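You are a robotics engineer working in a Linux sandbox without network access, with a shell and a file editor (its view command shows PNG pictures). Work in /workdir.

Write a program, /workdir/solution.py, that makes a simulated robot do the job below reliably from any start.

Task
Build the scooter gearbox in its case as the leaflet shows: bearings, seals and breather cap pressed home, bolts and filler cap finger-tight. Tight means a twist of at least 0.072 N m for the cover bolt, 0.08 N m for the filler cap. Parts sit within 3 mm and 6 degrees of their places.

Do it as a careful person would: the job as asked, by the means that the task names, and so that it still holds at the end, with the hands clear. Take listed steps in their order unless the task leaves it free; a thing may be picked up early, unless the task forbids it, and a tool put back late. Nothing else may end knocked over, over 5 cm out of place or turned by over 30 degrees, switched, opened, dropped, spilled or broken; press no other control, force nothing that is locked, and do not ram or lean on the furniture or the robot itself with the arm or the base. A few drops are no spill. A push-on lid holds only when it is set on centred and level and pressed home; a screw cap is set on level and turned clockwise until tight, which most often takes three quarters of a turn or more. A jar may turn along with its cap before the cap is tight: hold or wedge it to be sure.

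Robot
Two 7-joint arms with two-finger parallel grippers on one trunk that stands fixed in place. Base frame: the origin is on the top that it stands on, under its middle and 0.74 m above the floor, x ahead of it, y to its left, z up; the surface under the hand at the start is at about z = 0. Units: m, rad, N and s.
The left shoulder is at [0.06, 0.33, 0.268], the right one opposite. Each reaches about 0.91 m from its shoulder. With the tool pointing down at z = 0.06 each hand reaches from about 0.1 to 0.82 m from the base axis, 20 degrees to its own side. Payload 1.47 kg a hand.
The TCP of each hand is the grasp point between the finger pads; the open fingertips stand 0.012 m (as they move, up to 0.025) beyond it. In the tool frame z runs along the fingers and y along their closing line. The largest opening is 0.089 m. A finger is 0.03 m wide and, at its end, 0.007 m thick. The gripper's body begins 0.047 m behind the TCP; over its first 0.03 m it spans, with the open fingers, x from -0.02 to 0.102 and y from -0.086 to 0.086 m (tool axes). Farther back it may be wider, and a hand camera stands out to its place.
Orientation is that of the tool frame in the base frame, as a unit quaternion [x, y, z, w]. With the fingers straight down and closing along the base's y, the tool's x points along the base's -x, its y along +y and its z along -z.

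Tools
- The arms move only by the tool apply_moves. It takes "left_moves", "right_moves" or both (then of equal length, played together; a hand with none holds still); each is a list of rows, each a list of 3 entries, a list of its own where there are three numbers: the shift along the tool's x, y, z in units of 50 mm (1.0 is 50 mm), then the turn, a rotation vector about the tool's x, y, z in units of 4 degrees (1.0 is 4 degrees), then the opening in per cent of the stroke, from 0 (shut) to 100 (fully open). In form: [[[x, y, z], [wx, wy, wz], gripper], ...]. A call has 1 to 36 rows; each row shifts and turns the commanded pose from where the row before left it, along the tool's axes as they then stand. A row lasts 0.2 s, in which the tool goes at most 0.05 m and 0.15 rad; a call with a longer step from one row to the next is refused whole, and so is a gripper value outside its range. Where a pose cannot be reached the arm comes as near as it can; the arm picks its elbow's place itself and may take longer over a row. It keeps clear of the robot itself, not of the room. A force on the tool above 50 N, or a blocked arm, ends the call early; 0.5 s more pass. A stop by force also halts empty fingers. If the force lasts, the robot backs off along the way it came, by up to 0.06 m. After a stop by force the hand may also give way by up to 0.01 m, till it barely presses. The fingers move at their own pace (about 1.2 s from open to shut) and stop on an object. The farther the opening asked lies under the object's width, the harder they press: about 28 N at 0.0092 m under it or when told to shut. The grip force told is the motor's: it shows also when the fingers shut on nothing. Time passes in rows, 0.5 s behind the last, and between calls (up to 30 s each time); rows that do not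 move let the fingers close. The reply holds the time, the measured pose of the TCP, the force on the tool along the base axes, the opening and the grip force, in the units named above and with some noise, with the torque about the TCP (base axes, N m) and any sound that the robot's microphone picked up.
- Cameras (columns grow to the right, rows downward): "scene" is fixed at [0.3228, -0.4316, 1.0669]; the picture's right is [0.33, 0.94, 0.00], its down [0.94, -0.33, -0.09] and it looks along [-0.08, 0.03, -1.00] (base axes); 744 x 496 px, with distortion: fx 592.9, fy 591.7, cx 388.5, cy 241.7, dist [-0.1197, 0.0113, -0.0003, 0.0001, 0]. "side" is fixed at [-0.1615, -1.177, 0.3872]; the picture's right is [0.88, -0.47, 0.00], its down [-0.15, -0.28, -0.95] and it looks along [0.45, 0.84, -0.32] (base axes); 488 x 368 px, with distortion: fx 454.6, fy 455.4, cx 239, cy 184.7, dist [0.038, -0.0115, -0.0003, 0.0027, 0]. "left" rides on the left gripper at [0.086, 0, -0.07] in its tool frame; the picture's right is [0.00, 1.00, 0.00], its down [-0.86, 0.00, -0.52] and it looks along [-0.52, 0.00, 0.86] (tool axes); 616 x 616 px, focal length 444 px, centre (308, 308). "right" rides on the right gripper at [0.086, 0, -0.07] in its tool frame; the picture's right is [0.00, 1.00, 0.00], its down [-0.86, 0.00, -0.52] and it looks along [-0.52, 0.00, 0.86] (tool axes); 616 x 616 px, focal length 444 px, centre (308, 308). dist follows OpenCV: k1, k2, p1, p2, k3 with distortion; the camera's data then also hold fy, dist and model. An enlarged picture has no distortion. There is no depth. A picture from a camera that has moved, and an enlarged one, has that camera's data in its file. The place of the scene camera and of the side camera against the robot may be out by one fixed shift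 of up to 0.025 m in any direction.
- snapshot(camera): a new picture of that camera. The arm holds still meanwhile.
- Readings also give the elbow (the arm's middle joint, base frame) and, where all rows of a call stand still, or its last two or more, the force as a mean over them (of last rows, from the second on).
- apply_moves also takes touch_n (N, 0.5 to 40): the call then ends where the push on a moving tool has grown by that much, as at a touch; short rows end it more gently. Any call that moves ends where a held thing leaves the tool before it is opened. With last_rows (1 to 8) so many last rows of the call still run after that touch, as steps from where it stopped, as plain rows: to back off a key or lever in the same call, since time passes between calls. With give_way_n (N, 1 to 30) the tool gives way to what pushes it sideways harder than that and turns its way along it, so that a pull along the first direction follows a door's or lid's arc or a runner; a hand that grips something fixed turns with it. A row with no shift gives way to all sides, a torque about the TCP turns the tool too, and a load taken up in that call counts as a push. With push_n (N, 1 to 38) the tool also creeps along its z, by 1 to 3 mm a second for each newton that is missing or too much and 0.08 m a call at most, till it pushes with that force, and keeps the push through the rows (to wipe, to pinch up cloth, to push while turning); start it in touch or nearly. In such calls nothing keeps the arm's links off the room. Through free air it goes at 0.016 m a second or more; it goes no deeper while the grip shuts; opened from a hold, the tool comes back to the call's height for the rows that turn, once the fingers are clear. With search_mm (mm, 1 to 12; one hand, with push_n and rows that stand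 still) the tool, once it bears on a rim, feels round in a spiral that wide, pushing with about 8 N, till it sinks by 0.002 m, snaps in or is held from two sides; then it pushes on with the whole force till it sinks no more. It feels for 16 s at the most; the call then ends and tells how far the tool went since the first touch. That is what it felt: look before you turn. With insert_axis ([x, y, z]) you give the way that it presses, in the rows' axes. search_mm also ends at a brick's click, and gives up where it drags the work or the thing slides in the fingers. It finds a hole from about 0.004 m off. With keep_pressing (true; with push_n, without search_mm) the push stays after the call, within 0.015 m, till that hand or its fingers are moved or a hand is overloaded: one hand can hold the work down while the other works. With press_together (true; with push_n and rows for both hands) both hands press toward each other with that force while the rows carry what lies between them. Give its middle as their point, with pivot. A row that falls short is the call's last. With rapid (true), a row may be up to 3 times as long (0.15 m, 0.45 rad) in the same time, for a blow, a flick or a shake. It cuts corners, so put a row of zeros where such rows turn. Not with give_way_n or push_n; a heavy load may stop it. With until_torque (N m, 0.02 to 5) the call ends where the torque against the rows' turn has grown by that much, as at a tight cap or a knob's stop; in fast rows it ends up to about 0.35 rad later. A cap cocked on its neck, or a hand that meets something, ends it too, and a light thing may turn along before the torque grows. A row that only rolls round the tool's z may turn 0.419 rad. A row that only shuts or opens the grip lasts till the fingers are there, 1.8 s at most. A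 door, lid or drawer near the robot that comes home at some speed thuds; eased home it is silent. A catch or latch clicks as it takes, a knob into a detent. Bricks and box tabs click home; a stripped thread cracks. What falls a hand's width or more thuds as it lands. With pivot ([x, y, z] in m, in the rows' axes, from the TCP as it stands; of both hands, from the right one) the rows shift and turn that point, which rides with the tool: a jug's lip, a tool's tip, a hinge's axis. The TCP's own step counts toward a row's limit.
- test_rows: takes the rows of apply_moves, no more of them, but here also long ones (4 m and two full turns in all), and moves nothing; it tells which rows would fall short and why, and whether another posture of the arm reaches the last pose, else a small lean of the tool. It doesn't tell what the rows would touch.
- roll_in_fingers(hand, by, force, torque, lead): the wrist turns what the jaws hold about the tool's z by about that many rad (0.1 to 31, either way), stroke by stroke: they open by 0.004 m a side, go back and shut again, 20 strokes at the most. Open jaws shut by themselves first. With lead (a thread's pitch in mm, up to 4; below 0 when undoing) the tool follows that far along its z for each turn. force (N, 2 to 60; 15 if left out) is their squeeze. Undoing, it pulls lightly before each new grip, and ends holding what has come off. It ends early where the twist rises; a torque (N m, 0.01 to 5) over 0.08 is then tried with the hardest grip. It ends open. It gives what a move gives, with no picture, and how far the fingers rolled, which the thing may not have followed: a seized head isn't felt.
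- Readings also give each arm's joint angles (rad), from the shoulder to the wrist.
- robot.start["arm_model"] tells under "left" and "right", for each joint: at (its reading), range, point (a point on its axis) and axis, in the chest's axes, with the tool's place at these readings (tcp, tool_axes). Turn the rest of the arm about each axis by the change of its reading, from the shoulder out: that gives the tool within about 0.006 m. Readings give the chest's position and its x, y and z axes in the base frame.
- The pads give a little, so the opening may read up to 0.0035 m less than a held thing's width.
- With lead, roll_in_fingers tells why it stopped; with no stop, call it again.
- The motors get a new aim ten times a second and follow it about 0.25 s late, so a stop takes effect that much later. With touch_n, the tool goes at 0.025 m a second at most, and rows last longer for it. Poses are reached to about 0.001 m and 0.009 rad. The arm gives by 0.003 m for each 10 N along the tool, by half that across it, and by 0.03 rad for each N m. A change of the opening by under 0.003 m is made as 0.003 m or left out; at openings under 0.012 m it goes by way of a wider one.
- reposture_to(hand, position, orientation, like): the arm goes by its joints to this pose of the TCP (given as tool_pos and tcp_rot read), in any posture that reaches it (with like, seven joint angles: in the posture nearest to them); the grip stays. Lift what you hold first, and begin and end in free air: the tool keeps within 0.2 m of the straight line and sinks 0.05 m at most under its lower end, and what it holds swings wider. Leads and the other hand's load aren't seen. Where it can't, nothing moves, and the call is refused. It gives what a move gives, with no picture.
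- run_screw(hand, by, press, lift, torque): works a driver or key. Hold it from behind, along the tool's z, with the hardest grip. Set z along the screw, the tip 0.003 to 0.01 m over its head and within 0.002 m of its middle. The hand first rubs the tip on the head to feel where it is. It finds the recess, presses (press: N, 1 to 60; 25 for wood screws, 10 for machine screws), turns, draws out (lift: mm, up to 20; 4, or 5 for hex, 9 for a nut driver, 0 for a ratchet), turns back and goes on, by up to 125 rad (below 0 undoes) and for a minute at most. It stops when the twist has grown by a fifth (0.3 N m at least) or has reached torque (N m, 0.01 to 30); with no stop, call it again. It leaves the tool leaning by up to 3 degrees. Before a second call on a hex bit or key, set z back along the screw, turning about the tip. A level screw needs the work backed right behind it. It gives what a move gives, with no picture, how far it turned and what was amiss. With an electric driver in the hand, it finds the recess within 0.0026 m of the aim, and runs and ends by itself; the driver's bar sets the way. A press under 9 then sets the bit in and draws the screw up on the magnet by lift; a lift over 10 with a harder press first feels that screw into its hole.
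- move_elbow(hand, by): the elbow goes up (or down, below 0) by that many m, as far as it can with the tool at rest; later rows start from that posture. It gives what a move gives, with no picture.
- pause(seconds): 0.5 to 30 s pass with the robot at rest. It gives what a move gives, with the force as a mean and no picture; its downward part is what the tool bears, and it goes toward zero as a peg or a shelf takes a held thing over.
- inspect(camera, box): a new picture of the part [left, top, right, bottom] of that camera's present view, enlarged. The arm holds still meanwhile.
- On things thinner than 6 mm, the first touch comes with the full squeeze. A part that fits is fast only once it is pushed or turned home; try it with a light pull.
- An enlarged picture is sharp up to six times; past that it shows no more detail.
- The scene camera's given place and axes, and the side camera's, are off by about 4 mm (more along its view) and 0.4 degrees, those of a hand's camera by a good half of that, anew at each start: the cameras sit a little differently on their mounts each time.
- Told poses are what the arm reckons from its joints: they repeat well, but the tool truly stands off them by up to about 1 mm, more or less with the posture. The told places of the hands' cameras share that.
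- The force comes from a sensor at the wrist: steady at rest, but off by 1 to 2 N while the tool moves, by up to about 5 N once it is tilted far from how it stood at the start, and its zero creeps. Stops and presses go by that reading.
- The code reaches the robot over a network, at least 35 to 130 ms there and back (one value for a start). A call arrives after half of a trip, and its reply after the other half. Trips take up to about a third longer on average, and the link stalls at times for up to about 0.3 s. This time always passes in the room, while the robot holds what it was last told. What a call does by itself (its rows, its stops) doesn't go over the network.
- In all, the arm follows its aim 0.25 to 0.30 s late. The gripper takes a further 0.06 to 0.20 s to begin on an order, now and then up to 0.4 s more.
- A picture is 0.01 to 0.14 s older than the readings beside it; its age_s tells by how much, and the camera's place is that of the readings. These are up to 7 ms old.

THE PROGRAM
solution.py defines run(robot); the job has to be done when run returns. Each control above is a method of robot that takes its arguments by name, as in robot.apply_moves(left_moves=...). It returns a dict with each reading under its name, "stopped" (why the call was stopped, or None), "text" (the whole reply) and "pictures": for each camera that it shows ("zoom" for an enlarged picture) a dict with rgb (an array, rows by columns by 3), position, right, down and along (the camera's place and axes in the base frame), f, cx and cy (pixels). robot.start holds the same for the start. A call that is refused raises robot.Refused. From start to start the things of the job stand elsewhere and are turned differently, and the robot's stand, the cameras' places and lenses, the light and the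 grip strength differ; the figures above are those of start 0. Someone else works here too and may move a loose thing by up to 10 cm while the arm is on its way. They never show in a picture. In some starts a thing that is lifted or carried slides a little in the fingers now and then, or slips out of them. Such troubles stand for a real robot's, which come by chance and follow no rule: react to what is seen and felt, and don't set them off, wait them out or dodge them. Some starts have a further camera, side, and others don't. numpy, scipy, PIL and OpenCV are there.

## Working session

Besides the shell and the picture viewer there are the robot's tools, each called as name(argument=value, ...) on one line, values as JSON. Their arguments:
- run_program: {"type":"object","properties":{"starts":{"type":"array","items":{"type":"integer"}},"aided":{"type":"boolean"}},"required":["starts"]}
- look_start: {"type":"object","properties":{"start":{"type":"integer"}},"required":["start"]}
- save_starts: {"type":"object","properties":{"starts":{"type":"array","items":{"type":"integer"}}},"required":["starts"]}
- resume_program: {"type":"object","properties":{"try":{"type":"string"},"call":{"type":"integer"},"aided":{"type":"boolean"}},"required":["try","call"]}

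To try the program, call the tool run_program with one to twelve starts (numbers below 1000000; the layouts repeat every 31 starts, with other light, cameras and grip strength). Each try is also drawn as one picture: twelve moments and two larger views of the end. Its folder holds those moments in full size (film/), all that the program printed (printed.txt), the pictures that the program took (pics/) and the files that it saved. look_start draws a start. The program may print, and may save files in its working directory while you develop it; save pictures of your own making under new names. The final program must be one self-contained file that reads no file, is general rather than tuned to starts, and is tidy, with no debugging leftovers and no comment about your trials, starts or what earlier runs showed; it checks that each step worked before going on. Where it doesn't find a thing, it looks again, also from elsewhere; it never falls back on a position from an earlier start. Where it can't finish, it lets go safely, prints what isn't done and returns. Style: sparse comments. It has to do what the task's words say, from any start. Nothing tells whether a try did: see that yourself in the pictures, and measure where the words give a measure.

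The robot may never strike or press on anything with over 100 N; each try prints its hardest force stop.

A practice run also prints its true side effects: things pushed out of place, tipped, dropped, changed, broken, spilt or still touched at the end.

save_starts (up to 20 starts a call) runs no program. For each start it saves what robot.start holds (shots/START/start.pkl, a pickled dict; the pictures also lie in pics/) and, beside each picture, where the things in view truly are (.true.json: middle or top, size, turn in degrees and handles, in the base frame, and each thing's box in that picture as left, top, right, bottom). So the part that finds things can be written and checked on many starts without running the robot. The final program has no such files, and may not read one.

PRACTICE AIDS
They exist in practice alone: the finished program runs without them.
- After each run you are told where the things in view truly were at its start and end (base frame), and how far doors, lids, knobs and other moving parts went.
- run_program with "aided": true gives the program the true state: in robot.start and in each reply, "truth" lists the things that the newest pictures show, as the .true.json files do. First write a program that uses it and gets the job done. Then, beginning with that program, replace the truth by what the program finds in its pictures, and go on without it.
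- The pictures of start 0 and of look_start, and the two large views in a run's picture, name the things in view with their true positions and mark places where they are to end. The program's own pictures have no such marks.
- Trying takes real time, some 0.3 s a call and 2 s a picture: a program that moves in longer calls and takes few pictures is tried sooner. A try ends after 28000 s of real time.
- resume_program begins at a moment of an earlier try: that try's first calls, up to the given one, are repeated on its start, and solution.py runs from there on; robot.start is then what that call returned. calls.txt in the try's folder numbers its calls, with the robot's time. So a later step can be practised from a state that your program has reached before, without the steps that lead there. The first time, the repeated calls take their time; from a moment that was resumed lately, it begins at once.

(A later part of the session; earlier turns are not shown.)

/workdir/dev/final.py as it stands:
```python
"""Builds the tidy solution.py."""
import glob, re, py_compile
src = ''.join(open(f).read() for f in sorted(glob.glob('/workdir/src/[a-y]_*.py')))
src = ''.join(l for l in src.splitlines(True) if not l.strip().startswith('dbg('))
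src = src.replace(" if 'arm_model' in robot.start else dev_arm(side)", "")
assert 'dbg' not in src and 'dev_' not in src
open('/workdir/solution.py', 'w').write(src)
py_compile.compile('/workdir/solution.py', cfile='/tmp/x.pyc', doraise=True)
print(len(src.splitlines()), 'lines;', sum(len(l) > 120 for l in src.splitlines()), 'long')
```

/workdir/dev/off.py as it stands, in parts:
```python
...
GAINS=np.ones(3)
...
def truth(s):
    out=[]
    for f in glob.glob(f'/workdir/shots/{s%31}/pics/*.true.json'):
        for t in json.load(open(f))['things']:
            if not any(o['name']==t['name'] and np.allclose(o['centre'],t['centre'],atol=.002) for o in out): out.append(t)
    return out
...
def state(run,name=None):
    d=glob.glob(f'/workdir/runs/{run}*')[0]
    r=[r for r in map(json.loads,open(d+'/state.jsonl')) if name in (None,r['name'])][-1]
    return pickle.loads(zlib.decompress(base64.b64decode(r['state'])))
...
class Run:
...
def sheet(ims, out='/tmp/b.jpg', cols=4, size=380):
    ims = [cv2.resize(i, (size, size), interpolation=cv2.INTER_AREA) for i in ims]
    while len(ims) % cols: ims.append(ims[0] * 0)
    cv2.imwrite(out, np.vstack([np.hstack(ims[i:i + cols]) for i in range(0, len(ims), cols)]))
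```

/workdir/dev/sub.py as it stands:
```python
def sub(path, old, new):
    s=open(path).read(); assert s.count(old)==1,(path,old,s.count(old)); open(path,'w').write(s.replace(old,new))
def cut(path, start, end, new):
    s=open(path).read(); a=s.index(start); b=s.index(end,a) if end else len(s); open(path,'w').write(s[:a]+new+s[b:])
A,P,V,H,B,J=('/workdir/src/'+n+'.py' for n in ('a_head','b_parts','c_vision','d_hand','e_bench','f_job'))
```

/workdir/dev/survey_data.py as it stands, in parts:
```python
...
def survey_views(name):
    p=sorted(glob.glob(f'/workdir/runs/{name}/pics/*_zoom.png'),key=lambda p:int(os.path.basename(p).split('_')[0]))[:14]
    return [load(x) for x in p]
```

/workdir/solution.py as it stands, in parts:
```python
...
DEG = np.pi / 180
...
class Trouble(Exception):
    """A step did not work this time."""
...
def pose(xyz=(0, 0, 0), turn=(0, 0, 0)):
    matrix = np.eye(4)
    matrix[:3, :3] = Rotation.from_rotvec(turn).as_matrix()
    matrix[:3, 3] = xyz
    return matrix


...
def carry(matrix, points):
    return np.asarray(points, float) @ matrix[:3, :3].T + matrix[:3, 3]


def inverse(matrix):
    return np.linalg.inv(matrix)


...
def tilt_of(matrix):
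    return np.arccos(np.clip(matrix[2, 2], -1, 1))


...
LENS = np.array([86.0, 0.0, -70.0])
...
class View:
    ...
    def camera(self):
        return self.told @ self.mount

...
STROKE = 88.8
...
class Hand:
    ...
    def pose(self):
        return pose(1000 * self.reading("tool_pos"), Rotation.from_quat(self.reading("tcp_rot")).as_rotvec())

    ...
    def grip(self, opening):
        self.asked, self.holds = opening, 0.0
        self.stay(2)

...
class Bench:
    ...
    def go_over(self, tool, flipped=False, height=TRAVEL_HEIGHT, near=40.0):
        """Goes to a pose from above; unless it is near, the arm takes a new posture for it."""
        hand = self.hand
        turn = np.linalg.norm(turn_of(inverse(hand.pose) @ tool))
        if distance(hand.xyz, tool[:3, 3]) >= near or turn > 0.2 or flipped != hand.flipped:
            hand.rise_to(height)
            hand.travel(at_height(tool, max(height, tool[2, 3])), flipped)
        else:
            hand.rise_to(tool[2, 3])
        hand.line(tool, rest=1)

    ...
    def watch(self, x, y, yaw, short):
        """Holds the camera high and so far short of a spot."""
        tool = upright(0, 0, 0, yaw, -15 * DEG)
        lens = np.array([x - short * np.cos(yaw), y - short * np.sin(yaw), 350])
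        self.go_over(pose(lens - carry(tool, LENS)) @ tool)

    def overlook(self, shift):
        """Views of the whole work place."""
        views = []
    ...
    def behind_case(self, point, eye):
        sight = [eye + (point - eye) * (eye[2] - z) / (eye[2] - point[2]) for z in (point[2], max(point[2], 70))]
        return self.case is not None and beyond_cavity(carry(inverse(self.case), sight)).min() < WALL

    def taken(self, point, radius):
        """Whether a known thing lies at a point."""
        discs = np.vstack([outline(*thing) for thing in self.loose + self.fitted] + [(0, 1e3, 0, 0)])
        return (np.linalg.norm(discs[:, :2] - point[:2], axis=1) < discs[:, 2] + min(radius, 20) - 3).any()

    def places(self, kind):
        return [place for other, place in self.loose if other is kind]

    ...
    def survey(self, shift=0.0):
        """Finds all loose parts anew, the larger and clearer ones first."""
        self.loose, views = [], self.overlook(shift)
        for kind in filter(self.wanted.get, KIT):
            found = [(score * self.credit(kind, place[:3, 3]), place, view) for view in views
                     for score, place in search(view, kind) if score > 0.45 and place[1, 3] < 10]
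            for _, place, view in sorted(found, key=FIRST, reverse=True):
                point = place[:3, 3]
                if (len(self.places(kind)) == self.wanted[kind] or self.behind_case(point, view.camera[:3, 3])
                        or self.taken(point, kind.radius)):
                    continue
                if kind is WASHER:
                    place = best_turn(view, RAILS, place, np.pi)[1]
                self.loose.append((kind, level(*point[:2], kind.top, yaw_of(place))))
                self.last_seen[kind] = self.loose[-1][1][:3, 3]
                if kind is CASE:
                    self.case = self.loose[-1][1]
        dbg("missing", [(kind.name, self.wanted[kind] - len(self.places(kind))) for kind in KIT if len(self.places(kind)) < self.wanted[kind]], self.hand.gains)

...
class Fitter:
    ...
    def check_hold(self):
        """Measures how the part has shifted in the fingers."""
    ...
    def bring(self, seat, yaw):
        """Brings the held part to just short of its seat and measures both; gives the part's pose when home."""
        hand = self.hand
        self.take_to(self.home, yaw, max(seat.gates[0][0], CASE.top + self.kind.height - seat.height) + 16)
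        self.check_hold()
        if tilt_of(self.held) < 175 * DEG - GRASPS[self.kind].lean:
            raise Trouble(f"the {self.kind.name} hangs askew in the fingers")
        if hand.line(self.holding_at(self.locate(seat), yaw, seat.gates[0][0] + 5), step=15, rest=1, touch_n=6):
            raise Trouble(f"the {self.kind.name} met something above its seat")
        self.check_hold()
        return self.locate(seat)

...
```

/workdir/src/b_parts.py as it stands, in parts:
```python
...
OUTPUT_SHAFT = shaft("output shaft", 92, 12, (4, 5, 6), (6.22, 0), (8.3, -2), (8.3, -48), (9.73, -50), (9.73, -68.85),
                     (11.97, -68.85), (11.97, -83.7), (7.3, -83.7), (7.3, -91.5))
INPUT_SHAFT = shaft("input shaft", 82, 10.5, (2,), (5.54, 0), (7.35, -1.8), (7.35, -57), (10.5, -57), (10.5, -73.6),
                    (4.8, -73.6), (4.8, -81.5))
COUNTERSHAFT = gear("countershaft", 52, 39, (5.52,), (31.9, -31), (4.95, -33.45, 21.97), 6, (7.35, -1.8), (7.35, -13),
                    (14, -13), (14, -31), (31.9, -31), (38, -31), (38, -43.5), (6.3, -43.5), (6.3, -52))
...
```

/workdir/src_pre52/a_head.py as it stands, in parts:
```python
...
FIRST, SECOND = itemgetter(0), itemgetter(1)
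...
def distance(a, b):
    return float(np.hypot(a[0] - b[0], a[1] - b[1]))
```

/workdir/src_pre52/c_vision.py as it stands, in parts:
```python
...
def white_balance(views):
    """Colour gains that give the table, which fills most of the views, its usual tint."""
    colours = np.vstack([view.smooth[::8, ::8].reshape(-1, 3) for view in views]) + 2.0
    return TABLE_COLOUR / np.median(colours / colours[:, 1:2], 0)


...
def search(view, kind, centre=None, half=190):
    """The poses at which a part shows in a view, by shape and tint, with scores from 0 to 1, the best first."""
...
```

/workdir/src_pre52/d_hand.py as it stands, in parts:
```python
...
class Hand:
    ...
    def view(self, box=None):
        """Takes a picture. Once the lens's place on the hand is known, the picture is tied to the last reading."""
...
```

```bash
cd /workdir && ls dev; ls runs/053_start770 | head -20; ls runs/053_start770/pics | head -40; cat src/z_dev.py | head -120
```

```text
base0.py
build.py
case_fit.pkl
check.py
dropdata.py
drops.py
drops2.py
drops3.py
entry.py
fake.py
final.py
full.py
g1.py
g2.py
g3.py
g4.py
geo.py
h1.py
hunts.py
lost.py
m1.py
m10.py
m2.py
m3.py
m4.py
m5.py
m6.py
m7.py
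m8.py
m9.py
mont.py
off.py
rect.py
seat.sh
show.sh
sub.py
sum.py
survey_data.py
t1.py
t10.py
t11.py
t12.py
t13.py
t14.py
t15.py
t16.py
t17.py
t18.py
t19.py
t2.py
t20.py
t21.py
t22.py
t3.py
t4.py
t5.py
t6.py
t7.py
t8.py
t9.py
tru.py
x_body.py
x_flip.py
x_probe.py
x_reach.py
calls.txt
err.txt
film
film.png
fit_0055.jpg
fit_0092.jpg
fit_0096.jpg
fit_0099.jpg
fit_0100.jpg
fit_0102.jpg
fit_0103.jpg
fit_0123.jpg
fit_0130.jpg
fit_0134.jpg
fit_0137.jpg
fit_0138.jpg
fit_0140.jpg
fit_0141.jpg
fit_0169.jpg
fit_0174.jpg
000_left.json
000_left.png
000_right.json
000_right.png
000_scene.json
000_scene.png
000_side.json
000_side.png
006_zoom.json
006_zoom.png
007_zoom.json
007_zoom.png
010_zoom.json
010_zoom.png
011_zoom.json
011_zoom.png
015_zoom.json
015_zoom.png
016_zoom.json
016_zoom.png
019_zoom.json
019_zoom.png
020_zoom.json
020_zoom.png
024_zoom.json
024_zoom.png
025_zoom.json
025_zoom.png
028_zoom.json
028_zoom.png
029_zoom.json
029_zoom.png
034_zoom.json
034_zoom.png
035_zoom.json
035_zoom.png
041_right.json
041_right.png
044_right.json
044_right.png
import sys, time, json, pickle, base64, zlib
np.set_printoptions(precision=2, suppress=True, linewidth=200)
LOG = open('log.txt', 'w')
def fmt(a):
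    if isinstance(a, (float, np.floating)): return f'{a:.2f}'
    return str(a)
ERR = open('err.txt', 'w')
def dbg(*a):
    if a and isinstance(a[0], str) and a[0] == 'err': ERR.write(f'{SPY[0].n} ' + ' '.join(f'{x:.2f}' for x in np.r_[a[1], a[2]]) + '\n'); ERR.flush(); return
    LOG.write('   ' + ' '.join(fmt(x) for x in a) + '\n'); LOG.flush()
JOINTS = []
TRUTH = open('truth.jsonl', 'w')
class Spy:
    def __init__(self, robot, n):
        self._r, self.n = robot, n
        self.start, self.Refused = robot.start, robot.Refused
    def __getattr__(self, name):
        def call(**k):
            try: r = getattr(self._r, name)(**k)
            except self.Refused as e:
                LOG.write(f'{self.n} {name} REFUSED {e}\n'); raise
            self.n += 1
            if name in ('inspect', 'snapshot') and r.get('truth'):
                TRUTH.write(json.dumps(dict(n=self.n, t=[(t['name'], t['centre'], t['yaw'], t['tilt'], t['foot_top_z']) for t in r['truth']])) + '\n'); TRUTH.flush()
            s = f'{self.n} {name[:6]}'
            for key, v in k.items():
                if key.endswith('_moves'):
                    s += f' {key[0]}{len(v)} d={np.round(50*np.sum([x[0] for x in v],0),1)} w={np.round(4*np.sum([x[1] for x in v],0),1)} g={v[-1][2]*.888:.1f}'
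                elif key not in ('position', 'orientation', 'like', 'hand', 'camera'): s += f' {key}={v}'
            if 'right_tool_pos' in r and name not in ('inspect', 'snapshot'):
                R = Rotation.from_quat(r['right_tcp_rot']).as_matrix()
                s += f" -> t={r['t']:.0f} p={np.round(1000*np.array(r['right_tool_pos']),1)} yaw={yaw_of(R)/DEG:.1f} tilt={np.round(R[:2,2]/DEG,1)} F={np.round(r['right_force'],1)} T={np.round(r['right_torque'],2)} o={1000*r['right_opening']:.1f}/{r['right_grip_force']:.0f}"
                if JOINTS: s += f" q={np.round(r['right_joint angles'],2)}"
            if r.get('stopped'): s += " STOP " + r['stopped'].replace('the force on the tool changed by as much as was asked', 'touch').split('; the commanded pose now')[0]
            extra = [l for l in r['text'].split('\n') if l.strip() and not l.startswith(('t:', 'left_', 'right_', 'chest', 'truth', 'stopped')) and 'joints allow' not in l]
            if name not in ('inspect', 'snapshot') and extra: s += ' || ' + ' '.join(extra)[:400]
            LOG.write(s + '\n'); LOG.flush()
            return r
        return call
KINDS = {k.name: k for k in KIT}
def freeze(f):
    b = f.bench
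    d = dict(gains=f.hand.gains, holds=f.hand.holds, lens=f.hand.lens, aim=f.hand.aim, mount=f.hand.mount, asked=f.hand.asked, held=f.held, kind=f.kind and f.kind.name,
             loose=[(k.name, p) for k, p in b.loose], wanted={k.name: n for k, n in b.wanted.items()},
             bench={k: v for k, v in vars(b).items() if k not in ('hand', 'loose', 'wanted', 'tried')},
             own={k: v for k, v in vars(f).items() if k not in ('hand', 'bench', 'kind', 'held', 'other')})
    d['bench']['layer'] = (b.layer[0].name, b.layer[1]); d['left_at'] = f.hand.left_at
    d['bench']['fitted'] = [(k.name, p) for k, p in b.fitted]; d['bench']['last_seen'] = {k.name: p for k, p in b.last_seen.items()}
    return base64.b64encode(zlib.compress(pickle.dumps(d, 2))).decode()
def thaw(f, text):
    d = pickle.loads(zlib.decompress(base64.b64decode(text))); b = f.bench
    f.hand.lens = d.get('lens', pose((85.3, -0.39, -69.68), np.array([.05, .145, .087]) * DEG) @ pose(turn=Rotation.from_matrix(LENS_AXES).as_rotvec()))
    f.hand.gains[:] = d.get('gains', 1); f.hand.holds = d.get('holds', 0.0); f.hand.aim = d['aim']; f.hand.mount[:] = d['mount']; f.hand.asked = d['asked']; f.held = d['held']; f.kind = KINDS.get(d['kind'])
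    b.loose = [(KINDS[k], p) for k, p in d['loose']]; b.wanted = {KINDS[k]: n for k, n in d['wanted'].items()}
    vars(b).update(d['bench']); vars(f).update(d['own'])
    b.layer = (KINDS.get(b.layer[0], b.layer[0]), b.layer[1]); f.hand.left_at = d.get('left_at')
    b.fitted = [(KINDS[k], p) for k, p in b.fitted]; b.last_seen = {KINDS[k]: p for k, p in b.last_seen.items()}
    if not b.fitted:
        b.forget(b.places(CASE)[0]); b.wanted[CASE] = 0; b.fitted = [(CASE, b.case)]
        left = dict(b.wanted)
        for seat in SEATS:
            if left[seat.kind] < KIT[seat.kind]: left[seat.kind] += 1; b.fitted.append((seat.kind, b.case @ level(*seat.spot, seat.height - CASE.top)))
        if b.places(INPUT_SHAFT) and b.places(OUTPUT_SHAFT): b.note_stands()
def mark(f, name):
    f.hand.stay(1)
    with open('state.jsonl', 'a') as o: o.write(json.dumps(dict(name=name, call=f.hand.robot.n, state=freeze(f))) + '\n')
    LOG.write(f'===== {name} at call {f.hand.robot.n}\n'); LOG.flush()
def begin(robot):
    f = Fitter(Spy(robot, RESUME['call'] if RESUME else 0))
    if RESUME: thaw(f, RESUME['state'])
    SPY.append(f.hand.robot)
    return f
def save(view, name, items=(), scale=1):
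    im = np.ascontiguousarray(view.rgb[..., ::-1])
    im = cv2.resize(im, None, fx=scale, fy=scale, interpolation=cv2.INTER_CUBIC)
    for edges, place in items:
        for u in view.sighted(edges, place)[2]:
            cv2.circle(im, tuple(np.round(((u + .5) * scale - .5) * 16).astype(int)), 12, (0, 255, 0), -1, cv2.LINE_AA, 4)
    cv2.imwrite(name + '.jpg', im)
_fit = fit
SPY = []
BEST = {}
def fit(views, edges, start, *a, **k):
    r = _fit(views, edges, start, *a, **k)
    if len(views) <= 2 and not (len(a) > 1 and tuple(a[1]) == (3, 1.5)) and SPY and r[1] > BEST.get(SPY[0].n, -1):
        BEST[SPY[0].n] = r[1]
        save(views[0], f'fit_{SPY[0].n:04d}', [(edges, r[0])])
        with open('fits.jsonl', 'a') as o: o.write(json.dumps(dict(n=SPY[0].n, kind=[k.name for k in KIT if k.edges is edges], by=sys._getframe(1).f_code.co_name, start=start.tolist(), found=r[0].tolist(), share=r[1], told=views[0].told.tolist(), tool=views[0].tool.tolist(), mount=views[0].mount.tolist(), others=[v.told.tolist() for v in views[1:]])) + '\n')
    return r

def tr(f, *names):
    for t in f.hand.robot.snapshot(camera='right').get('truth', []):
        if any(n in t['name'] for n in names): dbg('T', t['name'], t['centre'], t['yaw'], t['tilt'], t['foot_top_z'])

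START0 = {'arm_model': {'left': {'at': [0.71681, -0.08762, 0.23143, 1.73817, 0.02007, 1.48842, -2.19545], 'range': [[-3.05433, 3.05433], [-2.02458, 2.05949], [-3.05433, 3.05433], [-0.05236, 3.15905], [-3.05433, 3.05433], [-1.65806, 3.10669], [-3.05433, 3.05433]], 'point': [[0.06, 0.33, 0.0], [0.06, 0.33, 0.0], [0.0407, 0.3468, 0.2919], [0.0711, 0.3043, 0.2964], [0.2733, 0.0214, 0.3455], [0.2733, 0.0214, 0.3455], [0.3178, -0.0402, 0.2486]], 'axis': [[0.0, 0.0, -1.0], [0.657, 0.7539, 0.0], [0.066, -0.0575, -0.9962], [0.8118, 0.5836, 0.0201], [-0.5831, 0.8083, 0.0819], [0.811, 0.5851, 0.0], [-0.0003, 0.0003, 1.0]], 'slides': [False, False, False, False, False, False, False], 'tcp': [0.3178, -0.0403, 0.0988], 'tool_axes': [[-1.0, -0.0003, -0.0003], [-0.0003, 1.0, -0.0003], [0.0003, -0.0003, -1.0]]}, 'right': {'at': [-1.5139, -0.2618, -0.03246, 1.97885, -0.0082, 1.42593, 1.59994], 'range': [[-3.05433, 3.05433], [-2.02458, 2.05949], [-3.05433, 3.05433], [-0.05236, 3.15905], [-3.05433, 3.05433], [-1.65806, 3.10669], [-3.05433, 3.05433]], 'point': [[0.06, -0.33, 0.0], [0.06, -0.33, 0.0], [0.0557, -0.2543, 0.283], [0.0569, -0.305, 0.2966], [0.0656, -0.655, 0.3234], [0.0656, -0.655, 0.3234], [0.0676, -0.7308, 0.2263]], 'axis': [[0.0, 0.0, 1.0], [0.9984, 0.0569, 0.0], [-0.0147, 0.2584, 0.9659], [0.9996, 0.0256, 0.0084], [0.0265, -0.989, -0.1458], [0.9996, 0.0267, 0.0003], [0.0003, 0.0015, -1.0]], 'slides': [False, False, False, False, False, False, False], 'tcp': [0.0677, -0.7306, 0.0765], 'tool_axes': [[-1.0, 0.0024, -0.0003], [0.0024, 1.0, 0.0015], [0.0003, 0.0015, -1.0]]}}, 'chest position': [-0.0, -0.0001, 0.2678]}
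def dev_arm(side): return Arm(START0, side)

FUSE = [None]
_follow = Hand.follow
def follow(self, path, **options):
    """Forced drops for practice: the fingers open after so many rows of a carry."""
    if FUSE[0] is None or not self.holds: return _follow(self, path, **options)
    if len(path) + 2 < FUSE[0] and sys._getframe(2).f_code.co_name != 'line_up':
        FUSE[0] -= len(path) + 2
        return _follow(self, path, **options)
    cut = int(np.clip(FUSE[0] - 1, 0, len(path) - 1)); FUSE[0] = None
    path = list(path[:cut + 3]) + [path[min(cut + 2, len(path) - 1)]] * 2
    poses = [self.aim] + path
    rows = [[list(np.round(s[:3, 3] / 50, 6)), list(np.round(turn_of(s) / (4 * DEG), 6)), 0.0 if i < cut else min(100.0, (self.holds + 12) / .888)]
            for i, s in enumerate(inverse(a) @ b for a, b in zip(poses, poses[1:]))]
    holds, self.holds = self.holds, 0.0
    self.use('apply_moves', right_moves=rows[:36]); self.aim = self.pose
    self.use('apply_moves', right_moves=[[[0, 0, 0], [0, 0, 0], min(100.0, (holds + 12) / .888)]] * 3)
    self.asked = self.opening
    dbg('DROPPED', poses[min(cut + 2, len(poses) - 1)][:3, 3])
    self.holds = 999; self.stay(1)
Hand.follow = follow
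def dice(robot):
    return np.random.default_rng(zlib.crc32(robot.start['pictures']['scene']['rgb'].tobytes()))
```

```bash
cd /workdir && cat dev/off.py; cat dev/survey_data.py | head -40; ls runs/053_start770 | grep -v fit_
```

```text
import json,glob,os,sys
SRC=['a_head','b_parts','c_vision','d_hand']
for n in SRC: exec(compile(open(f'/workdir/src/{n}.py').read(),n,'exec'))
GAINS=np.ones(3)
def load(png,mount=None):
    d=json.load(open(png[:-4]+'.json')); d['rgb']=cv2.imread(png)[...,::-1]
    d.setdefault('cx',308); d.setdefault('cy',308); d.setdefault('f',444)
    v=View(d,None,np.eye(4) if mount is None else mount,GAINS); v.name=png
    L=np.eye(4); L[:3,:3]=LENS_AXES; L[:3,3]=(85.3,-.39,-69.7)
    L[:3,:3]=Rotation.from_matrix(LENS_AXES).as_matrix()
    v.tool=v.told@inverse(L)
    return v
def truth(s):
    out=[]
    for f in glob.glob(f'/workdir/shots/{s%31}/pics/*.true.json'):
        for t in json.load(open(f))['things']:
            if not any(o['name']==t['name'] and np.allclose(o['centre'],t['centre'],atol=.002) for o in out): out.append(t)
    return out
def draw(v,items,out=None,scale=1):
    im=np.ascontiguousarray(np.clip(v.rgb[...,::-1],0,255).astype(np.uint8))
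    im=cv2.resize(im,None,fx=scale,fy=scale,interpolation=cv2.INTER_CUBIC)
    for edges,place,col in items:
        for u in v.project(carry(place,edges[:,:3])):
            if abs(u).max()<5000: cv2.circle(im,tuple(np.round(((u+.5)*scale-.5)*16).astype(int)),12,col,-1,cv2.LINE_AA,4)
    if out: cv2.imwrite(out,im)
    return im
import pickle,base64,zlib
def state(run,name=None):
    d=glob.glob(f'/workdir/runs/{run}*')[0]
    r=[r for r in map(json.loads,open(d+'/state.jsonl')) if name in (None,r['name'])][-1]
    return pickle.loads(zlib.decompress(base64.b64decode(r['state'])))
def pics(run,kind='zoom'): return sorted(glob.glob(glob.glob(f'/workdir/runs/{run}*')[0]+f'/pics/*{kind}.png'))
def plan_img(v,frame,half,step,rs=()):
    p=Plan(v,frame,half,step); a=np.arange(-p.middle,p.middle+1)*step; x,y=np.meshgrid(a,a)
    im=np.ascontiguousarray(sample(v.rgb,v.project(carry(frame,np.stack([x,y,0*x],-1))))[...,::-1]*p.valid[...,None])
    for r in rs: cv2.circle(im,(p.middle*16,p.middle*16),int(r/step*16),(0,255,0),1,cv2.LINE_AA,4)
    return im
def refine(obs,make,p0,steps,reach=(1.0,.5,.3)):
    """obs: [(view, pose, spread)], make(params)->edges; alternate pose fits and a joint solve."""
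    from scipy.optimize import least_squares
    p=np.array(p0,float); poses=[o[1] for o in obs]
    for rc in np.repeat(reach,2):
        data=[]
        E=make(p)
        for (v,_,sp),pl in zip(obs,poses):
            idx=np.array([len(v.sighted(E[i:i+1],pl)[0])>0 for i in range(len(E))])
            pts,n,off,w=v.match(E,pl,rc); tgt=(v.project(pts)*n).sum(1)+off
            data.append((idx,n,tgt,w,v.grain(pl[:3,3])))
        def res(x):
            E=make(x[:len(p)]); out=[(x[:len(p)]-p0)/steps*0.3]
            for k,((v,st,sp),pl,(idx,n,tgt,w,g)) in enumerate(zip(obs,poses,data)):
                d=x[len(p)+6*k:len(p)+6*k+6]; P=pl@pose(d[:3],d[3:])
                r=((v.project(carry(P,E[idx,:3]))*n).sum(1)-tgt)*g/0.05*np.sqrt(w); r=r/np.sqrt(np.sqrt(1+(r/2)**2))
                c=inverse(st)@P; out+= [r,np.r_[c[:3,3],turn_of(c)]/sp]
            return np.concatenate(out)
        s=least_squares(res,np.r_[p,np.zeros(6*len(obs))],x_scale=np.r_[steps,np.tile([.1,.1,.1,.002,.002,.002],len(obs))],max_nfev=15)
        p=s.x[:len(p)]; poses=[pl@pose(s.x[len(p)+6*k:][:3],s.x[len(p)+6*k:][3:6]) for k,pl in enumerate(poses)]
    return p,poses
np.set_printoptions(precision=2,suppress=True,linewidth=200)

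def circ(radius, z, x=0.0, y=0.0, side=0, n=48):
    a = np.linspace(0, 2 * np.pi, n, endpoint=False); c, s = np.cos(a), np.sin(a)
    return np.c_[x + radius * c, y + radius * s, z + 0 * c, c, s, side + 0 * c]
class Run:
    def __init__(self, name):
        self.dir = R = glob.glob(f'/workdir/runs/{name}*')[0]
        self.fits = {f['n']: f for f in map(json.loads, open(R + '/fits.jsonl'))} if os.path.exists(R + '/fits.jsonl') else {}
        allp = [p for p in sorted(glob.glob(R + '/pics/*.png'), key=lambda p: int(os.path.basename(p).split('_')[0])) if not os.path.basename(p).startswith('000_')]
        calls = [int(l.split()[0]) for l in open(R + '/log.txt') if l.split()[1:2] in (['inspec'], ['snapsh'])]
        if len(allp) != len(calls): print('pics', len(allp), 'calls', len(calls))
        self.pic = dict(zip(calls, allp))
        try: st = state(name); self.mount, self.lens = st['mount'], st['lens']; GAINS[:] = st.get('gains', 1)
        except Exception: self.mount, self.lens = np.eye(4), None
    def view(self, n):
        v = load(self.pic[n], self.mount)
        if n in self.fits: v.told = np.array(self.fits[n]['told']); v.tool = np.array(self.fits[n]['tool'])
        return v
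def overlay(v, edges, place):
    return draw(v, [(v.sighted(edges, place)[0], np.eye(4), (0, 255, 0))])
def sheet(ims, out='/tmp/b.jpg', cols=4, size=380):
    ims = [cv2.resize(i, (size, size), interpolation=cv2.INTER_AREA) for i in ims]
    while len(ims) % cols: ims.append(ims[0] * 0)
    cv2.imwrite(out, np.vstack([np.hstack(ims[i:i + cols]) for i in range(0, len(ims), cols)]))
exec(open('/workdir/dev/off.py').read())
exec(compile(open('/workdir/src/e_bench.py').read(),'e','exec'))
def dbg(*a): pass
def surveys():
    seen={}
    for d in sorted(glob.glob('/workdir/runs/0*')):
        if not os.path.exists(d+'/log.txt') or not os.path.exists(d+'/state.jsonl'): continue
        L=open(d+'/log.txt').read().split('\n')
        boxes=[l for l in L if ' inspec ' in l][:14]
        if len(boxes)<14 or not all('390]' in b for b in boxes) or not L[0].startswith('1 '): continue
        seen[int(d.split('start')[1])]=os.path.basename(d)
    return seen
def survey_views(name):
    p=sorted(glob.glob(f'/workdir/runs/{name}/pics/*_zoom.png'),key=lambda p:int(os.path.basename(p).split('_')[0]))[:14]
    return [load(x) for x in p]
calls.txt
err.txt
film
film.png
fits.jsonl
log.txt
pics
printed.txt
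solution.py
state.jsonl
truth.jsonl
```

```bash
cd /workdir && cat > dev/t23.py <<'EOF'
exec(open('/workdir/dev/survey_data.py').read())
for d in sorted(glob.glob('/workdir/runs/05[23]*')):
    name=os.path.basename(d); s=int(name.split('start')[1])
    views=survey_views(name); GAINS[:]=white_balance(views)
    T=truth(s)
    for kind in (INPUT_SHAFT,OUTPUT_SHAFT):
        t=[np.array(x['centre'])*1000 for x in T if kind.name in x['name'].replace('_',' ')]
        found=sorted([(sc,pl,i) for i,v in enumerate(views) for sc,pl in search(v,kind)],key=FIRST,reverse=True)
        good=[f'{sc:.2f}@{i}' for sc,pl,i in found if t and distance(pl[:3,3],t[0])<10]
        bad=[f'{sc:.2f}({pl[0,3]:.0f},{pl[1,3]:.0f})' for sc,pl,i in found if not(t and distance(pl[:3,3],t[0])<10)]
        print(s,kind.name,t[0][:2].round() if t else None,good,'| bad',bad[:4])
EOF
python dev/t23.py
```

```text
720 input shaft [ 386. -353.] ['0.99@8', '0.99@7'] | bad ['0.54(427,-525)', '0.53(432,-523)', '0.49(480,-532)', '0.45(482,-568)']
720 output shaft [ 425. -518.] ['0.99@5', '0.83@8', '0.81@6'] | bad ['0.61(385,-356)', '0.40(479,-408)', '0.38(479,-408)', '0.36(478,-425)']
725 input shaft [ 427. -325.] ['0.97@7', '0.61@8'] | bad ['0.61(486,-488)', '0.57(486,-479)', '0.33(488,-487)', '0.32(423,-395)']
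725 output shaft [ 483. -486.] ['0.80@6', '0.60@5', '0.34@8'] | bad ['0.42(432,-427)', '0.39(275,-641)', '0.36(432,-427)']
731 input shaft [ 414. -335.] ['0.99@7', '0.98@8'] | bad ['0.68(435,-506)', '0.65(490,-587)', '0.62(434,-502)', '0.50(488,-546)']
731 output shaft [ 432. -504.] ['0.98@5', '0.76@6', '0.76@8'] | bad ['0.38(264,-649)', '0.38(302,-610)', '0.37(484,-440)', '0.36(495,-436)']
743 input shaft [ 399. -324.] ['0.99@7', '0.31@8'] | bad ['0.73(420,-495)', '0.59(488,-571)', '0.52(420,-494)', '0.48(485,-534)']
743 output shaft [ 417. -493.] ['0.97@6', '0.92@8'] | bad ['0.41(483,-410)', '0.40(483,-411)', '0.38(490,-423)', '0.36(485,-575)']
766 input shaft [ 488. -353.] ['0.96@7', '0.96@6', '0.57@8'] | bad ['0.67(458,-521)', '0.60(454,-523)', '0.46(531,-547)', '0.46(454,-514)']
766 output shaft [ 453. -519.] ['0.96@5', '0.82@6', '0.81@8'] | bad ['0.38(318,-667)', '0.37(280,-177)', '0.32(318,-667)', '0.31(442,-423)']
767 input shaft [ 383. -315.] ['0.98@7'] | bad ['0.63(490,-584)', '0.61(425,-482)', '0.53(427,-478)', '0.49(489,-547)']
767 output shaft [ 424. -480.] ['0.93@6', '0.85@8'] | bad ['0.41(488,-422)', '0.40(488,-423)', '0.38(494,-436)', '0.38(259,-145)']
768 input shaft [ 437. -337.] ['0.99@8', '0.99@7'] | bad ['0.74(522,-509)', '0.58(466,-507)', '0.48(467,-496)', '0.48(470,-510)']
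768 output shaft [ 464. -505.] ['0.98@5', '0.75@6', '0.68@8'] | bad ['0.39(525,-235)', '0.35(420,-412)', '0.34(421,-432)', '0.34(527,-225)']
769 input shaft [ 418. -358.] ['0.99@7', '0.96@8', '0.63@6'] | bad ['0.83(383,-527)', '0.76(383,-523)', '0.65(489,-585)', '0.50(488,-545)']
769 output shaft [ 380. -524.] ['0.99@5', '0.97@8', '0.97@6'] | bad ['0.41(487,-608)', '0.38(492,-435)', '0.35(372,-429)', '0.34(481,-439)']
770 input shaft [ 476. -312.] ['0.96@7'] | bad ['0.56(459,-484)', '0.54(452,-485)', '0.54(532,-550)', '0.33(236,-175)']
770 output shaft [ 451. -480.] ['0.82@8', '0.76@6'] | bad ['0.37(438,-394)']
771 input shaft [ 388. -339.] ['0.97@7', '0.97@8'] | bad ['0.67(380,-511)', '0.60(381,-510)', '0.53(483,-533)', '0.51(485,-568)']
771 output shaft [ 379. -509.] ['0.97@6', '0.95@8', '0.66@5'] | bad ['0.40(483,-408)', '0.39(483,-409)', '0.37(482,-573)', '0.36(482,-594)']
772 input shaft [ 401. -346.] ['0.99@7', '0.87@8'] | bad ['0.65(382,-519)', '0.62(384,-515)', '0.54(383,-511)', '0.53(485,-584)']
772 output shaft [ 379. -514.] ['0.98@5', '0.94@6', '0.93@8'] | bad ['0.51(404,-350)', '0.41(486,-421)', '0.35(492,-434)', '0.34(483,-437)']
773 input shaft [ 417. -342.] ['0.99@7', '0.96@8'] | bad ['0.68(490,-585)', '0.63(420,-516)', '0.52(422,-515)', '0.50(488,-548)']
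773 output shaft [ 419. -512.] ['0.97@5', '0.95@6', '0.88@8'] | bad ['0.37(494,-436)', '0.33(487,-424)', '0.33(487,-424)', '0.31(485,-442)']
775 input shaft [ 417. -317.] ['0.98@7'] | bad ['0.63(428,-491)', '0.54(487,-566)', '0.52(433,-490)', '0.51(486,-530)']
775 output shaft [ 427. -487.] ['0.82@8', '0.77@6'] | bad ['0.38(486,-406)', '0.38(486,-406)', '0.36(240,-144)', '0.35(491,-385)']
776 input shaft [ 447. -351.] ['0.99@7', '0.98@8', '0.56@6'] | bad ['0.55(527,-560)', '0.51(423,-526)', '0.51(428,-526)', '0.46(428,-522)']
776 output shaft [ 423. -519.] ['0.82@6', '0.76@8', '0.67@5'] | bad ['0.38(308,-654)', '0.36(308,-654)', '0.32(276,-243)', '0.30(417,-459)']
777 input shaft [ 431. -323.] ['0.99@7', '0.40@8'] | bad ['0.63(423,-495)', '0.55(424,-494)', '0.53(529,-560)', '0.48(422,-409)']
777 output shaft [ 421. -493.] ['0.87@6', '0.76@8', '0.51@5'] | bad ['0.35(411,-435)', '0.35(282,-170)']
778 input shaft [ 426. -343.] ['0.99@7', '0.98@8'] | bad ['0.57(429,-520)', '0.55(490,-588)', '0.54(433,-516)', '0.48(489,-550)']
778 output shaft [ 427. -513.] ['0.98@5', '0.77@8', '0.75@6'] | bad ['0.35(495,-439)', '0.34(489,-426)', '0.33(485,-611)', '0.33(493,-406)']
```

```bash
cd /workdir && cat > dev/t24.py <<'EOF'
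exec(open('/workdir/dev/survey_data.py').read())
for d in sorted(glob.glob('/workdir/runs/05[23]*')):
    name=os.path.basename(d); s=int(name.split('start')[1])
    r=json.loads(open(d+'/state.jsonl').readline()); st=pickle.loads(zlib.decompress(base64.b64decode(r['state'])))
    T=truth(s)
    for k,p in st['loose']:
        dd,t=min(((distance(p[:3,3],np.array(x['centre'])*1000),x['name']) for x in T if k.split()[-1] in x['name']),default=(0,''))
        if dd>7: print(s,k,p[:3,3].round(),round(dd),t)
    if s==770:
        for k,p in st['loose']: print('   ',k,p[:3,3].round())
EOF
python dev/t24.py; grep -h missing runs/053*/log.txt | cut -c1-80 | sort | uniq -c | sort -rn | head -30
```

```text
    cover [ 179. -171.    6.]
    gasket [ 450. -172.   13.]
    final gear [ 284. -619.   22.]
    countershaft [ 462. -398.   58.]
    large bearing [ 142. -753.   12.]
    medium bearing [ 150. -671.   11.]
    small bearing [ 150. -601.   10.]
    output seal [ 393. -714.    9.]
    input seal [ 480. -557.    9.]
    filler cap [ 315. -756.   21.]
    thrust washer [ 422. -567.   16.]
    bolt [ 476. -734.   36.]
    bolt [ 482. -770.   36.]
    bolt [ 470. -700.   36.]
    bolt [ 464. -664.   36.]
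    dowel [ 217. -717.   18.]
    dowel [ 266. -721.   18.]
    breather cap [ 410. -638.   15.]
    output shaft [ 453. -482.   98.]
    input shaft [ 474. -313.   88.]
      3    missing [] [1.03 1.   0.96]
      2    missing [] [0.98 1.   1.  ]
      2    missing [] [0.97 1.   1.  ]
      1    missing [] [1.07 1.   0.97]
      1    missing [] [1.05 1.   0.95]
      1    missing [] [1.01 1.   1.07]
      1    missing [] [1.01 1.   1.04]
      1    missing [] [1.01 1.   1.03]
      1    missing [] [1.01 1.   0.99]
      1    missing [] [1. 1. 1.]
      1    missing [] [1.   1.   1.07]
      1    missing [] [0.99 1.   1.04]
      1    missing [] [0.98 1.   1.04]
      1    missing [] [0.97 1.   0.99]
      1    missing [] [0.93 1.   1.05]
      1    missing [('small bearing', 1)] [0.97 1.   1.  ]
```

```bash
cd /workdir && grep -n -E "missing|TROUBLE|#####" runs/053_start770/log.txt | head -20; cat > dev/t25.py <<'EOF'
exec(open('/workdir/dev/survey_data.py').read())
R=Run('053_start770')
calls=[int(l.split()[0]) for l in open(R.dir+'/log.txt') if ' inspec ' in l and '390]' in l and ', 0, ' in l]
print(calls)
for r in map(json.loads,open(R.dir+'/state.jsonl')):
    if r['name'] in ('s3','s4'):
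        st=pickle.loads(zlib.decompress(base64.b64decode(r['state'])))
        print(r['name'],[(k,tuple(p[:2,3].round().tolist())) for k,p in st['loose']])
views=[R.view(n) for n in calls[14:28]]
for kind in (INPUT_SHAFT,OUTPUT_SHAFT,COUNTERSHAFT):
    print(kind.name,[(round(sc,2),pl[:2,3].round().tolist(),i) for i,v in enumerate(views) for sc,pl in search(v,kind) if sc>.4])
sheet([v.rgb[...,::-1] for v in views[4:10]],cols=3,size=500)
EOF
python dev/t25.py
```

```text
32:   missing [] [1.03 1.   0.96]
55:   ##### 0 small bearing
63:   TROUBLE the small bearing is no longer where it was
95:   missing [] [1.03 1.   0.96]
153:   ##### 1 medium bearing
220:   ##### 2 large bearing
301:   ##### 3 output shaft
345:   ##### 4 input shaft
353:   TROUBLE the input shaft is no longer where it was
385:   missing [] [1.03 1.   0.96]
443:   ##### 5 countershaft
502:   ##### 6 final gear
564:   ##### 7 thrust washer
621:   ##### 8 dowel
697:   ##### 9 dowel
763:   ##### 10 gasket
807:   ##### 11 cover
877:   ##### 12 bolt
973:   ##### 13 bolt
1049:   ##### 14 bolt
[5, 6, 9, 10, 13, 14, 17, 18, 21, 22, 25, 26, 30, 31, 60, 61, 64, 65, 68, 69, 72, 73, 76, 77, 80, 81, 85, 86, 264, 265, 268, 269, 272, 273, 276, 277, 280, 281, 284, 285, 289, 290]
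s3 [('cover', (176.0, -173.0)), ('gasket', (448.0, -169.0)), ('final gear', (286.0, -617.0)), ('countershaft', (464.0, -395.0)), ('output seal', (395.0, -712.0)), ('input seal', (483.0, -555.0)), ('filler cap', (319.0, -754.0)), ('thrust washer', (424.0, -565.0)), ('bolt', (478.0, -733.0)), ('bolt', (484.0, -769.0)), ('bolt', (473.0, -698.0)), ('bolt', (467.0, -663.0)), ('dowel', (220.0, -716.0)), ('dowel', (269.0, -720.0)), ('breather cap', (412.0, -637.0)), ('output shaft', (452.0, -479.0)), ('input shaft', (533.0, -547.0))]
s4 [('cover', (176.0, -173.0)), ('gasket', (448.0, -169.0)), ('final gear', (286.0, -617.0)), ('countershaft', (464.0, -395.0)), ('output seal', (395.0, -712.0)), ('input seal', (483.0, -555.0)), ('filler cap', (319.0, -754.0)), ('thrust washer', (424.0, -565.0)), ('bolt', (478.0, -733.0)), ('bolt', (484.0, -769.0)), ('bolt', (473.0, -698.0)), ('bolt', (467.0, -663.0)), ('dowel', (220.0, -716.0)), ('dowel', (269.0, -720.0)), ('breather cap', (412.0, -637.0)), ('input shaft', (533.0, -547.0))]
input shaft [(0.57, [534.0, -547.0], 6), (0.54, [455.0, -483.0], 6), (0.55, [457.0, -481.0], 8)]
output shaft [(0.75, [452.0, -479.0], 6), (0.84, [452.0, -479.0], 8)]
countershaft [(0.93, [464.0, -396.0], 6), (0.91, [464.0, -395.0], 7), (0.85, [464.0, -396.0], 8)]
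```

View /tmp/b.jpg

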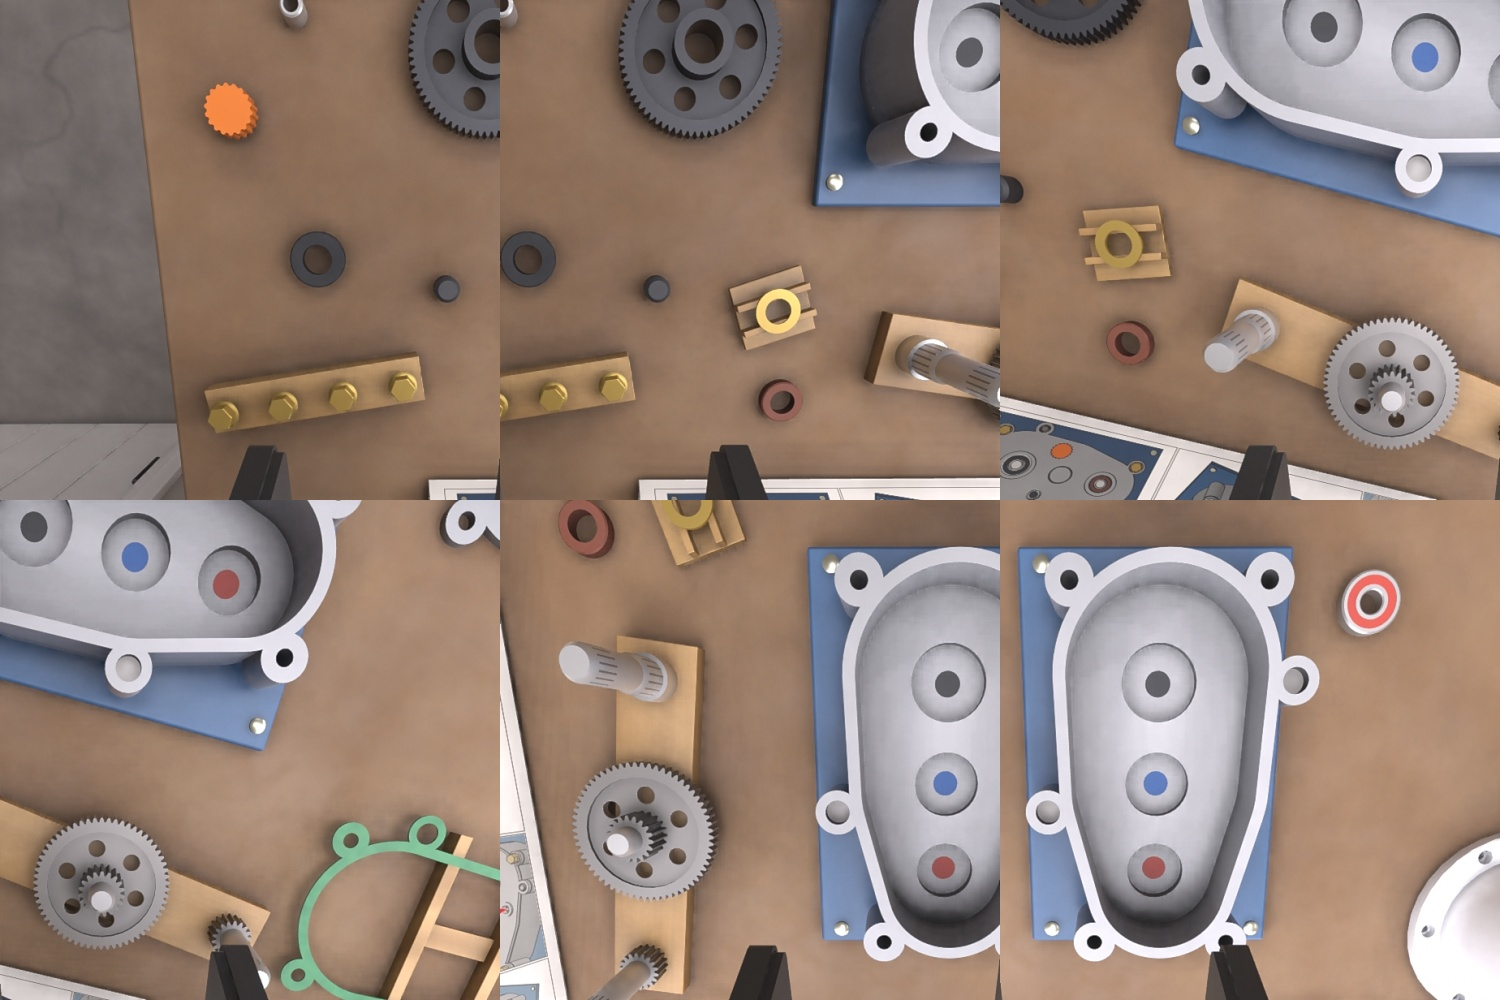

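```bash
cd /workdir && cp -r src src_053 && cat > /tmp/e.py <<'EOF'
exec(open('/workdir/dev/sub.py').read())
sub(B, '''        """Holds the camera high and so far short of a spot."""''', '''        """Holds the camera high and so far short of a spot, with the fingers out of its way."""''')
sub(B, '''        self.go_over(pose(lens - carry(tool, LENS)) @ tool)
''', '''        self.go_over(pose(lens - carry(tool, LENS)) @ tool)
        if self.hand.asked < STROKE:
            self.hand.grip(STROKE)
''')
sub(B, '''        """Finds all loose parts anew, the larger and clearer ones first."""''',
 '''        """Finds all loose parts anew, the larger and clearer ones first; from shifted places also doubtful ones."""''')
sub(B, '''            for _, place, view in sorted(found, key=FIRST, reverse=True):
                point = place[:3, 3]
                if (len(self.places(kind)) == self.wanted[kind] or self.behind_case(point, view.camera[:3, 3])
                        or self.taken(point, kind.radius)):
                    continue
''', '''            for score, place, view in sorted(found, key=FIRST, reverse=True):
                point = place[:3, 3]
                if len(self.places(kind)) == self.wanted[kind] or score < 0.4 and not shift:
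                    break
                if self.behind_case(point, view.camera[:3, 3]) or self.taken(point, kind.radius):
                    continue
''')
sub(J, '''        hand = self.hand
        self.free = hand.force
''', '''        hand, held = self.hand, self.held
        self.free = hand.force
''')
sub(J, '''                self.check_hold()
            else:
''', '''                self.check_hold()
                if tilt_of(inverse(held) @ self.held) > 6 * DEG:
                    raise Trouble(f"the {self.kind.name} has been pushed askew in the fingers")
            else:
''')
EOF
python /tmp/e.py && python dev/final.py && awk 'length>120{print NR": "$0}' solution.py; python -m pyflakes solution.py 2>&1 | head; cat dev/drops3.py; cat dev/full.py; cat dev/build.py
```

```text
1928 lines; 15 long
462:         return sum(cv2.filter2D(self.directions[..., i].copy(), -1, kernel[..., i].copy(), borderType=cv2.BORDER_CONSTANT)
507:     found = [(cell[1] - plan.middle + 1j * (cell[0] - plan.middle)) * plan.step for _, cell in plan.peaks(lugs, 0.7, 8, 20)]
525:         guesses = [best_turn(view, kind.edges, place, kind.period) for _, place in guesses if view.tinted(kind, place) > 0.4]
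587:                 found += [(score, plan.frame_at(cell) @ attitude) for score, cell in plan.peaks(scores, 1, kind.size / 2, 3)]
603:         place = fit([view], kind.edges, place, (0.5, 0.5, 0.5, 0.003, 0.003, 0.003), (1, 0.35))[0] if views[1:] else place
625:     guesses = [place for _, place in (search_flange if kind.period > np.pi else search_round)(view, kind, centre, half)[:4]]
926:                                        orientation=list(Rotation.from_matrix(tool[:3, :3]).as_quat()), like=list(joints))
1308:         return distance(place[:3, 3], home[:3, 3]) < 2.5 and place[2, 3] < home[2, 3] + proud + 0.5 and tilt_of(place) < 5 * DEG
1378:         covered = np.sum((abs(x) < 14) & (abs(z - tip + 15) < 14.3) & (2 * girth(kind.profile, axis[:, 2]) > width - 2)) / 4
1445:             grips.append((promise - abs(wrists[0] - wrists[1]) - 100 * np.maximum(np.abs(wrists) - 2.5, 0).sum(), promise, tool))
1450:         """The best other grip: its merit and promise, the poses of part and tool, the width, and the pose when set down."""
1564:         """Measures the case anew, by its uppermost layer and from where the hand now is; gives a part's pose when home."""
1673:         place, share = max((fit([view], kind.edges, guess, leeway(kind, 0.5, 1, 0.01), (1.5, 0.7, 0.3)) for guess in guesses),
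1748:             return min(room(tool, self.hand.opening + 6, discs[discs[:, 3] > 0]), 15) - strain(tool) + wrist_out / 100 + 5 * top_out
1793:         place, yaw = max(product([level(*spot, kind.height) for spot in FREE_SPOTS], np.arange(0, 360, 20) * DEG), key=merit)
python3.13: No module named pyflakes
def _screw(self, seat, home, above): self.let_go(6)
_confirm = Fitter.confirm
Fitter.screw = _screw
Fitter.confirm = lambda self, seat, home: None if seat.lead else _confirm(self, seat, home)
_use = Hand.use
LIMIT = [1e9]
def use(self, control, **k):
    if self.robot.n > LIMIT[0] and not self.holds:
        LIMIT[0] = 1e9; raise GiveUp('too many calls')
    return _use(self, control, **k)
Hand.use = use
def run(robot):
    f = begin(robot); hand = f.hand
    rng = np.random.default_rng(SEED) if RESUME else dice(robot)
    if not RESUME:
        left = Hand(hand.robot, 'left')
        left.rise_to(390); left.line(upright(320,170,400,-20*DEG))
        f.prepare()
        mark(f, 's0')
    first = int(RESUME['name'][1:]) if RESUME else 0
    skip = set(globals().get('SKIP', ())); out = []
    global print
    say, print = __import__('builtins').print, lambda *a: None
    for n, seat in list(enumerate(SEATS))[first:globals().get('LAST', 99)]:
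        if n in skip: continue
        FUSE[0] = int(rng.integers(5, 26)) if rng.random() < CHANCE.get(n, CHANCE[None]) else None
        dbg('#####', n, seat.kind.name, FUSE[0]); drop = FUSE[0] is not None
        LIMIT[0] = hand.robot.n + 420
        try:
            f.install(seat)
            if drop: out.append(f'{n}')
        except (GiveUp, Trouble) as e:
            dbg('GAVE UP', e); out.append(f'{n}!'); FUSE[0] = None; LIMIT[0] = 1e9; f.back_off()
            f.bench.wanted[seat.kind] -= 1
            if n < 3: skip |= {(4, 5, 3)[n], 6, 7}
            if n in (3, 5): skip |= {6, 7}
            if n == 11: break
        mark(f, f's{n + 1}')
    hand.rise_to(240)
    say(' '.join(out))
def run(robot):
    f = begin(robot); hand = f.hand
    if not RESUME:
        left = Hand(hand.robot, 'left')
        left.rise_to(390); left.line(upright(320,170,400,-20*DEG))
        f.prepare()
        mark(f, 's0')
    first = BEGIN if 'BEGIN' in globals() else int(RESUME['name'][1:]) if RESUME else 0
    try:
        for n, seat in list(enumerate(SEATS))[first:globals().get('LAST', 99)]:
            dbg('#####', n, seat.kind.name)
            f.install(seat)
            mark(f, f's{n + 1}')
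        hand.rise_to(240)
        print('done')
    except (GiveUp, Trouble) as e:
        print('gave up at', n, e); dbg('GAVE UP', e)
    import resource; dbg('RSS', resource.getrusage(resource.RUSAGE_SELF).ru_maxrss // 1024)
"""build.py main.py [try mark]"""
import sys,json,glob
src=''.join(open(f).read() for f in sorted(glob.glob('/workdir/src/[a-y]_*.py')))
res=None
if len(sys.argv)>2:
    d=glob.glob(f'/workdir/runs/{sys.argv[2]}*')[0]
    res=[r for r in map(json.loads,open(d+'/state.jsonl')) if r['name']==sys.argv[3]][-1]
    print(d.split('/')[-1],'call',res['call'])
open('/workdir/solution.py','w').write(src+f'RESUME = {res!r}\n'+open('/workdir/src/z_dev.py').read()+open(sys.argv[1]).read())
import py_compile; py_compile.compile('/workdir/solution.py',cfile='/tmp/x.pyc',doraise=True)
```

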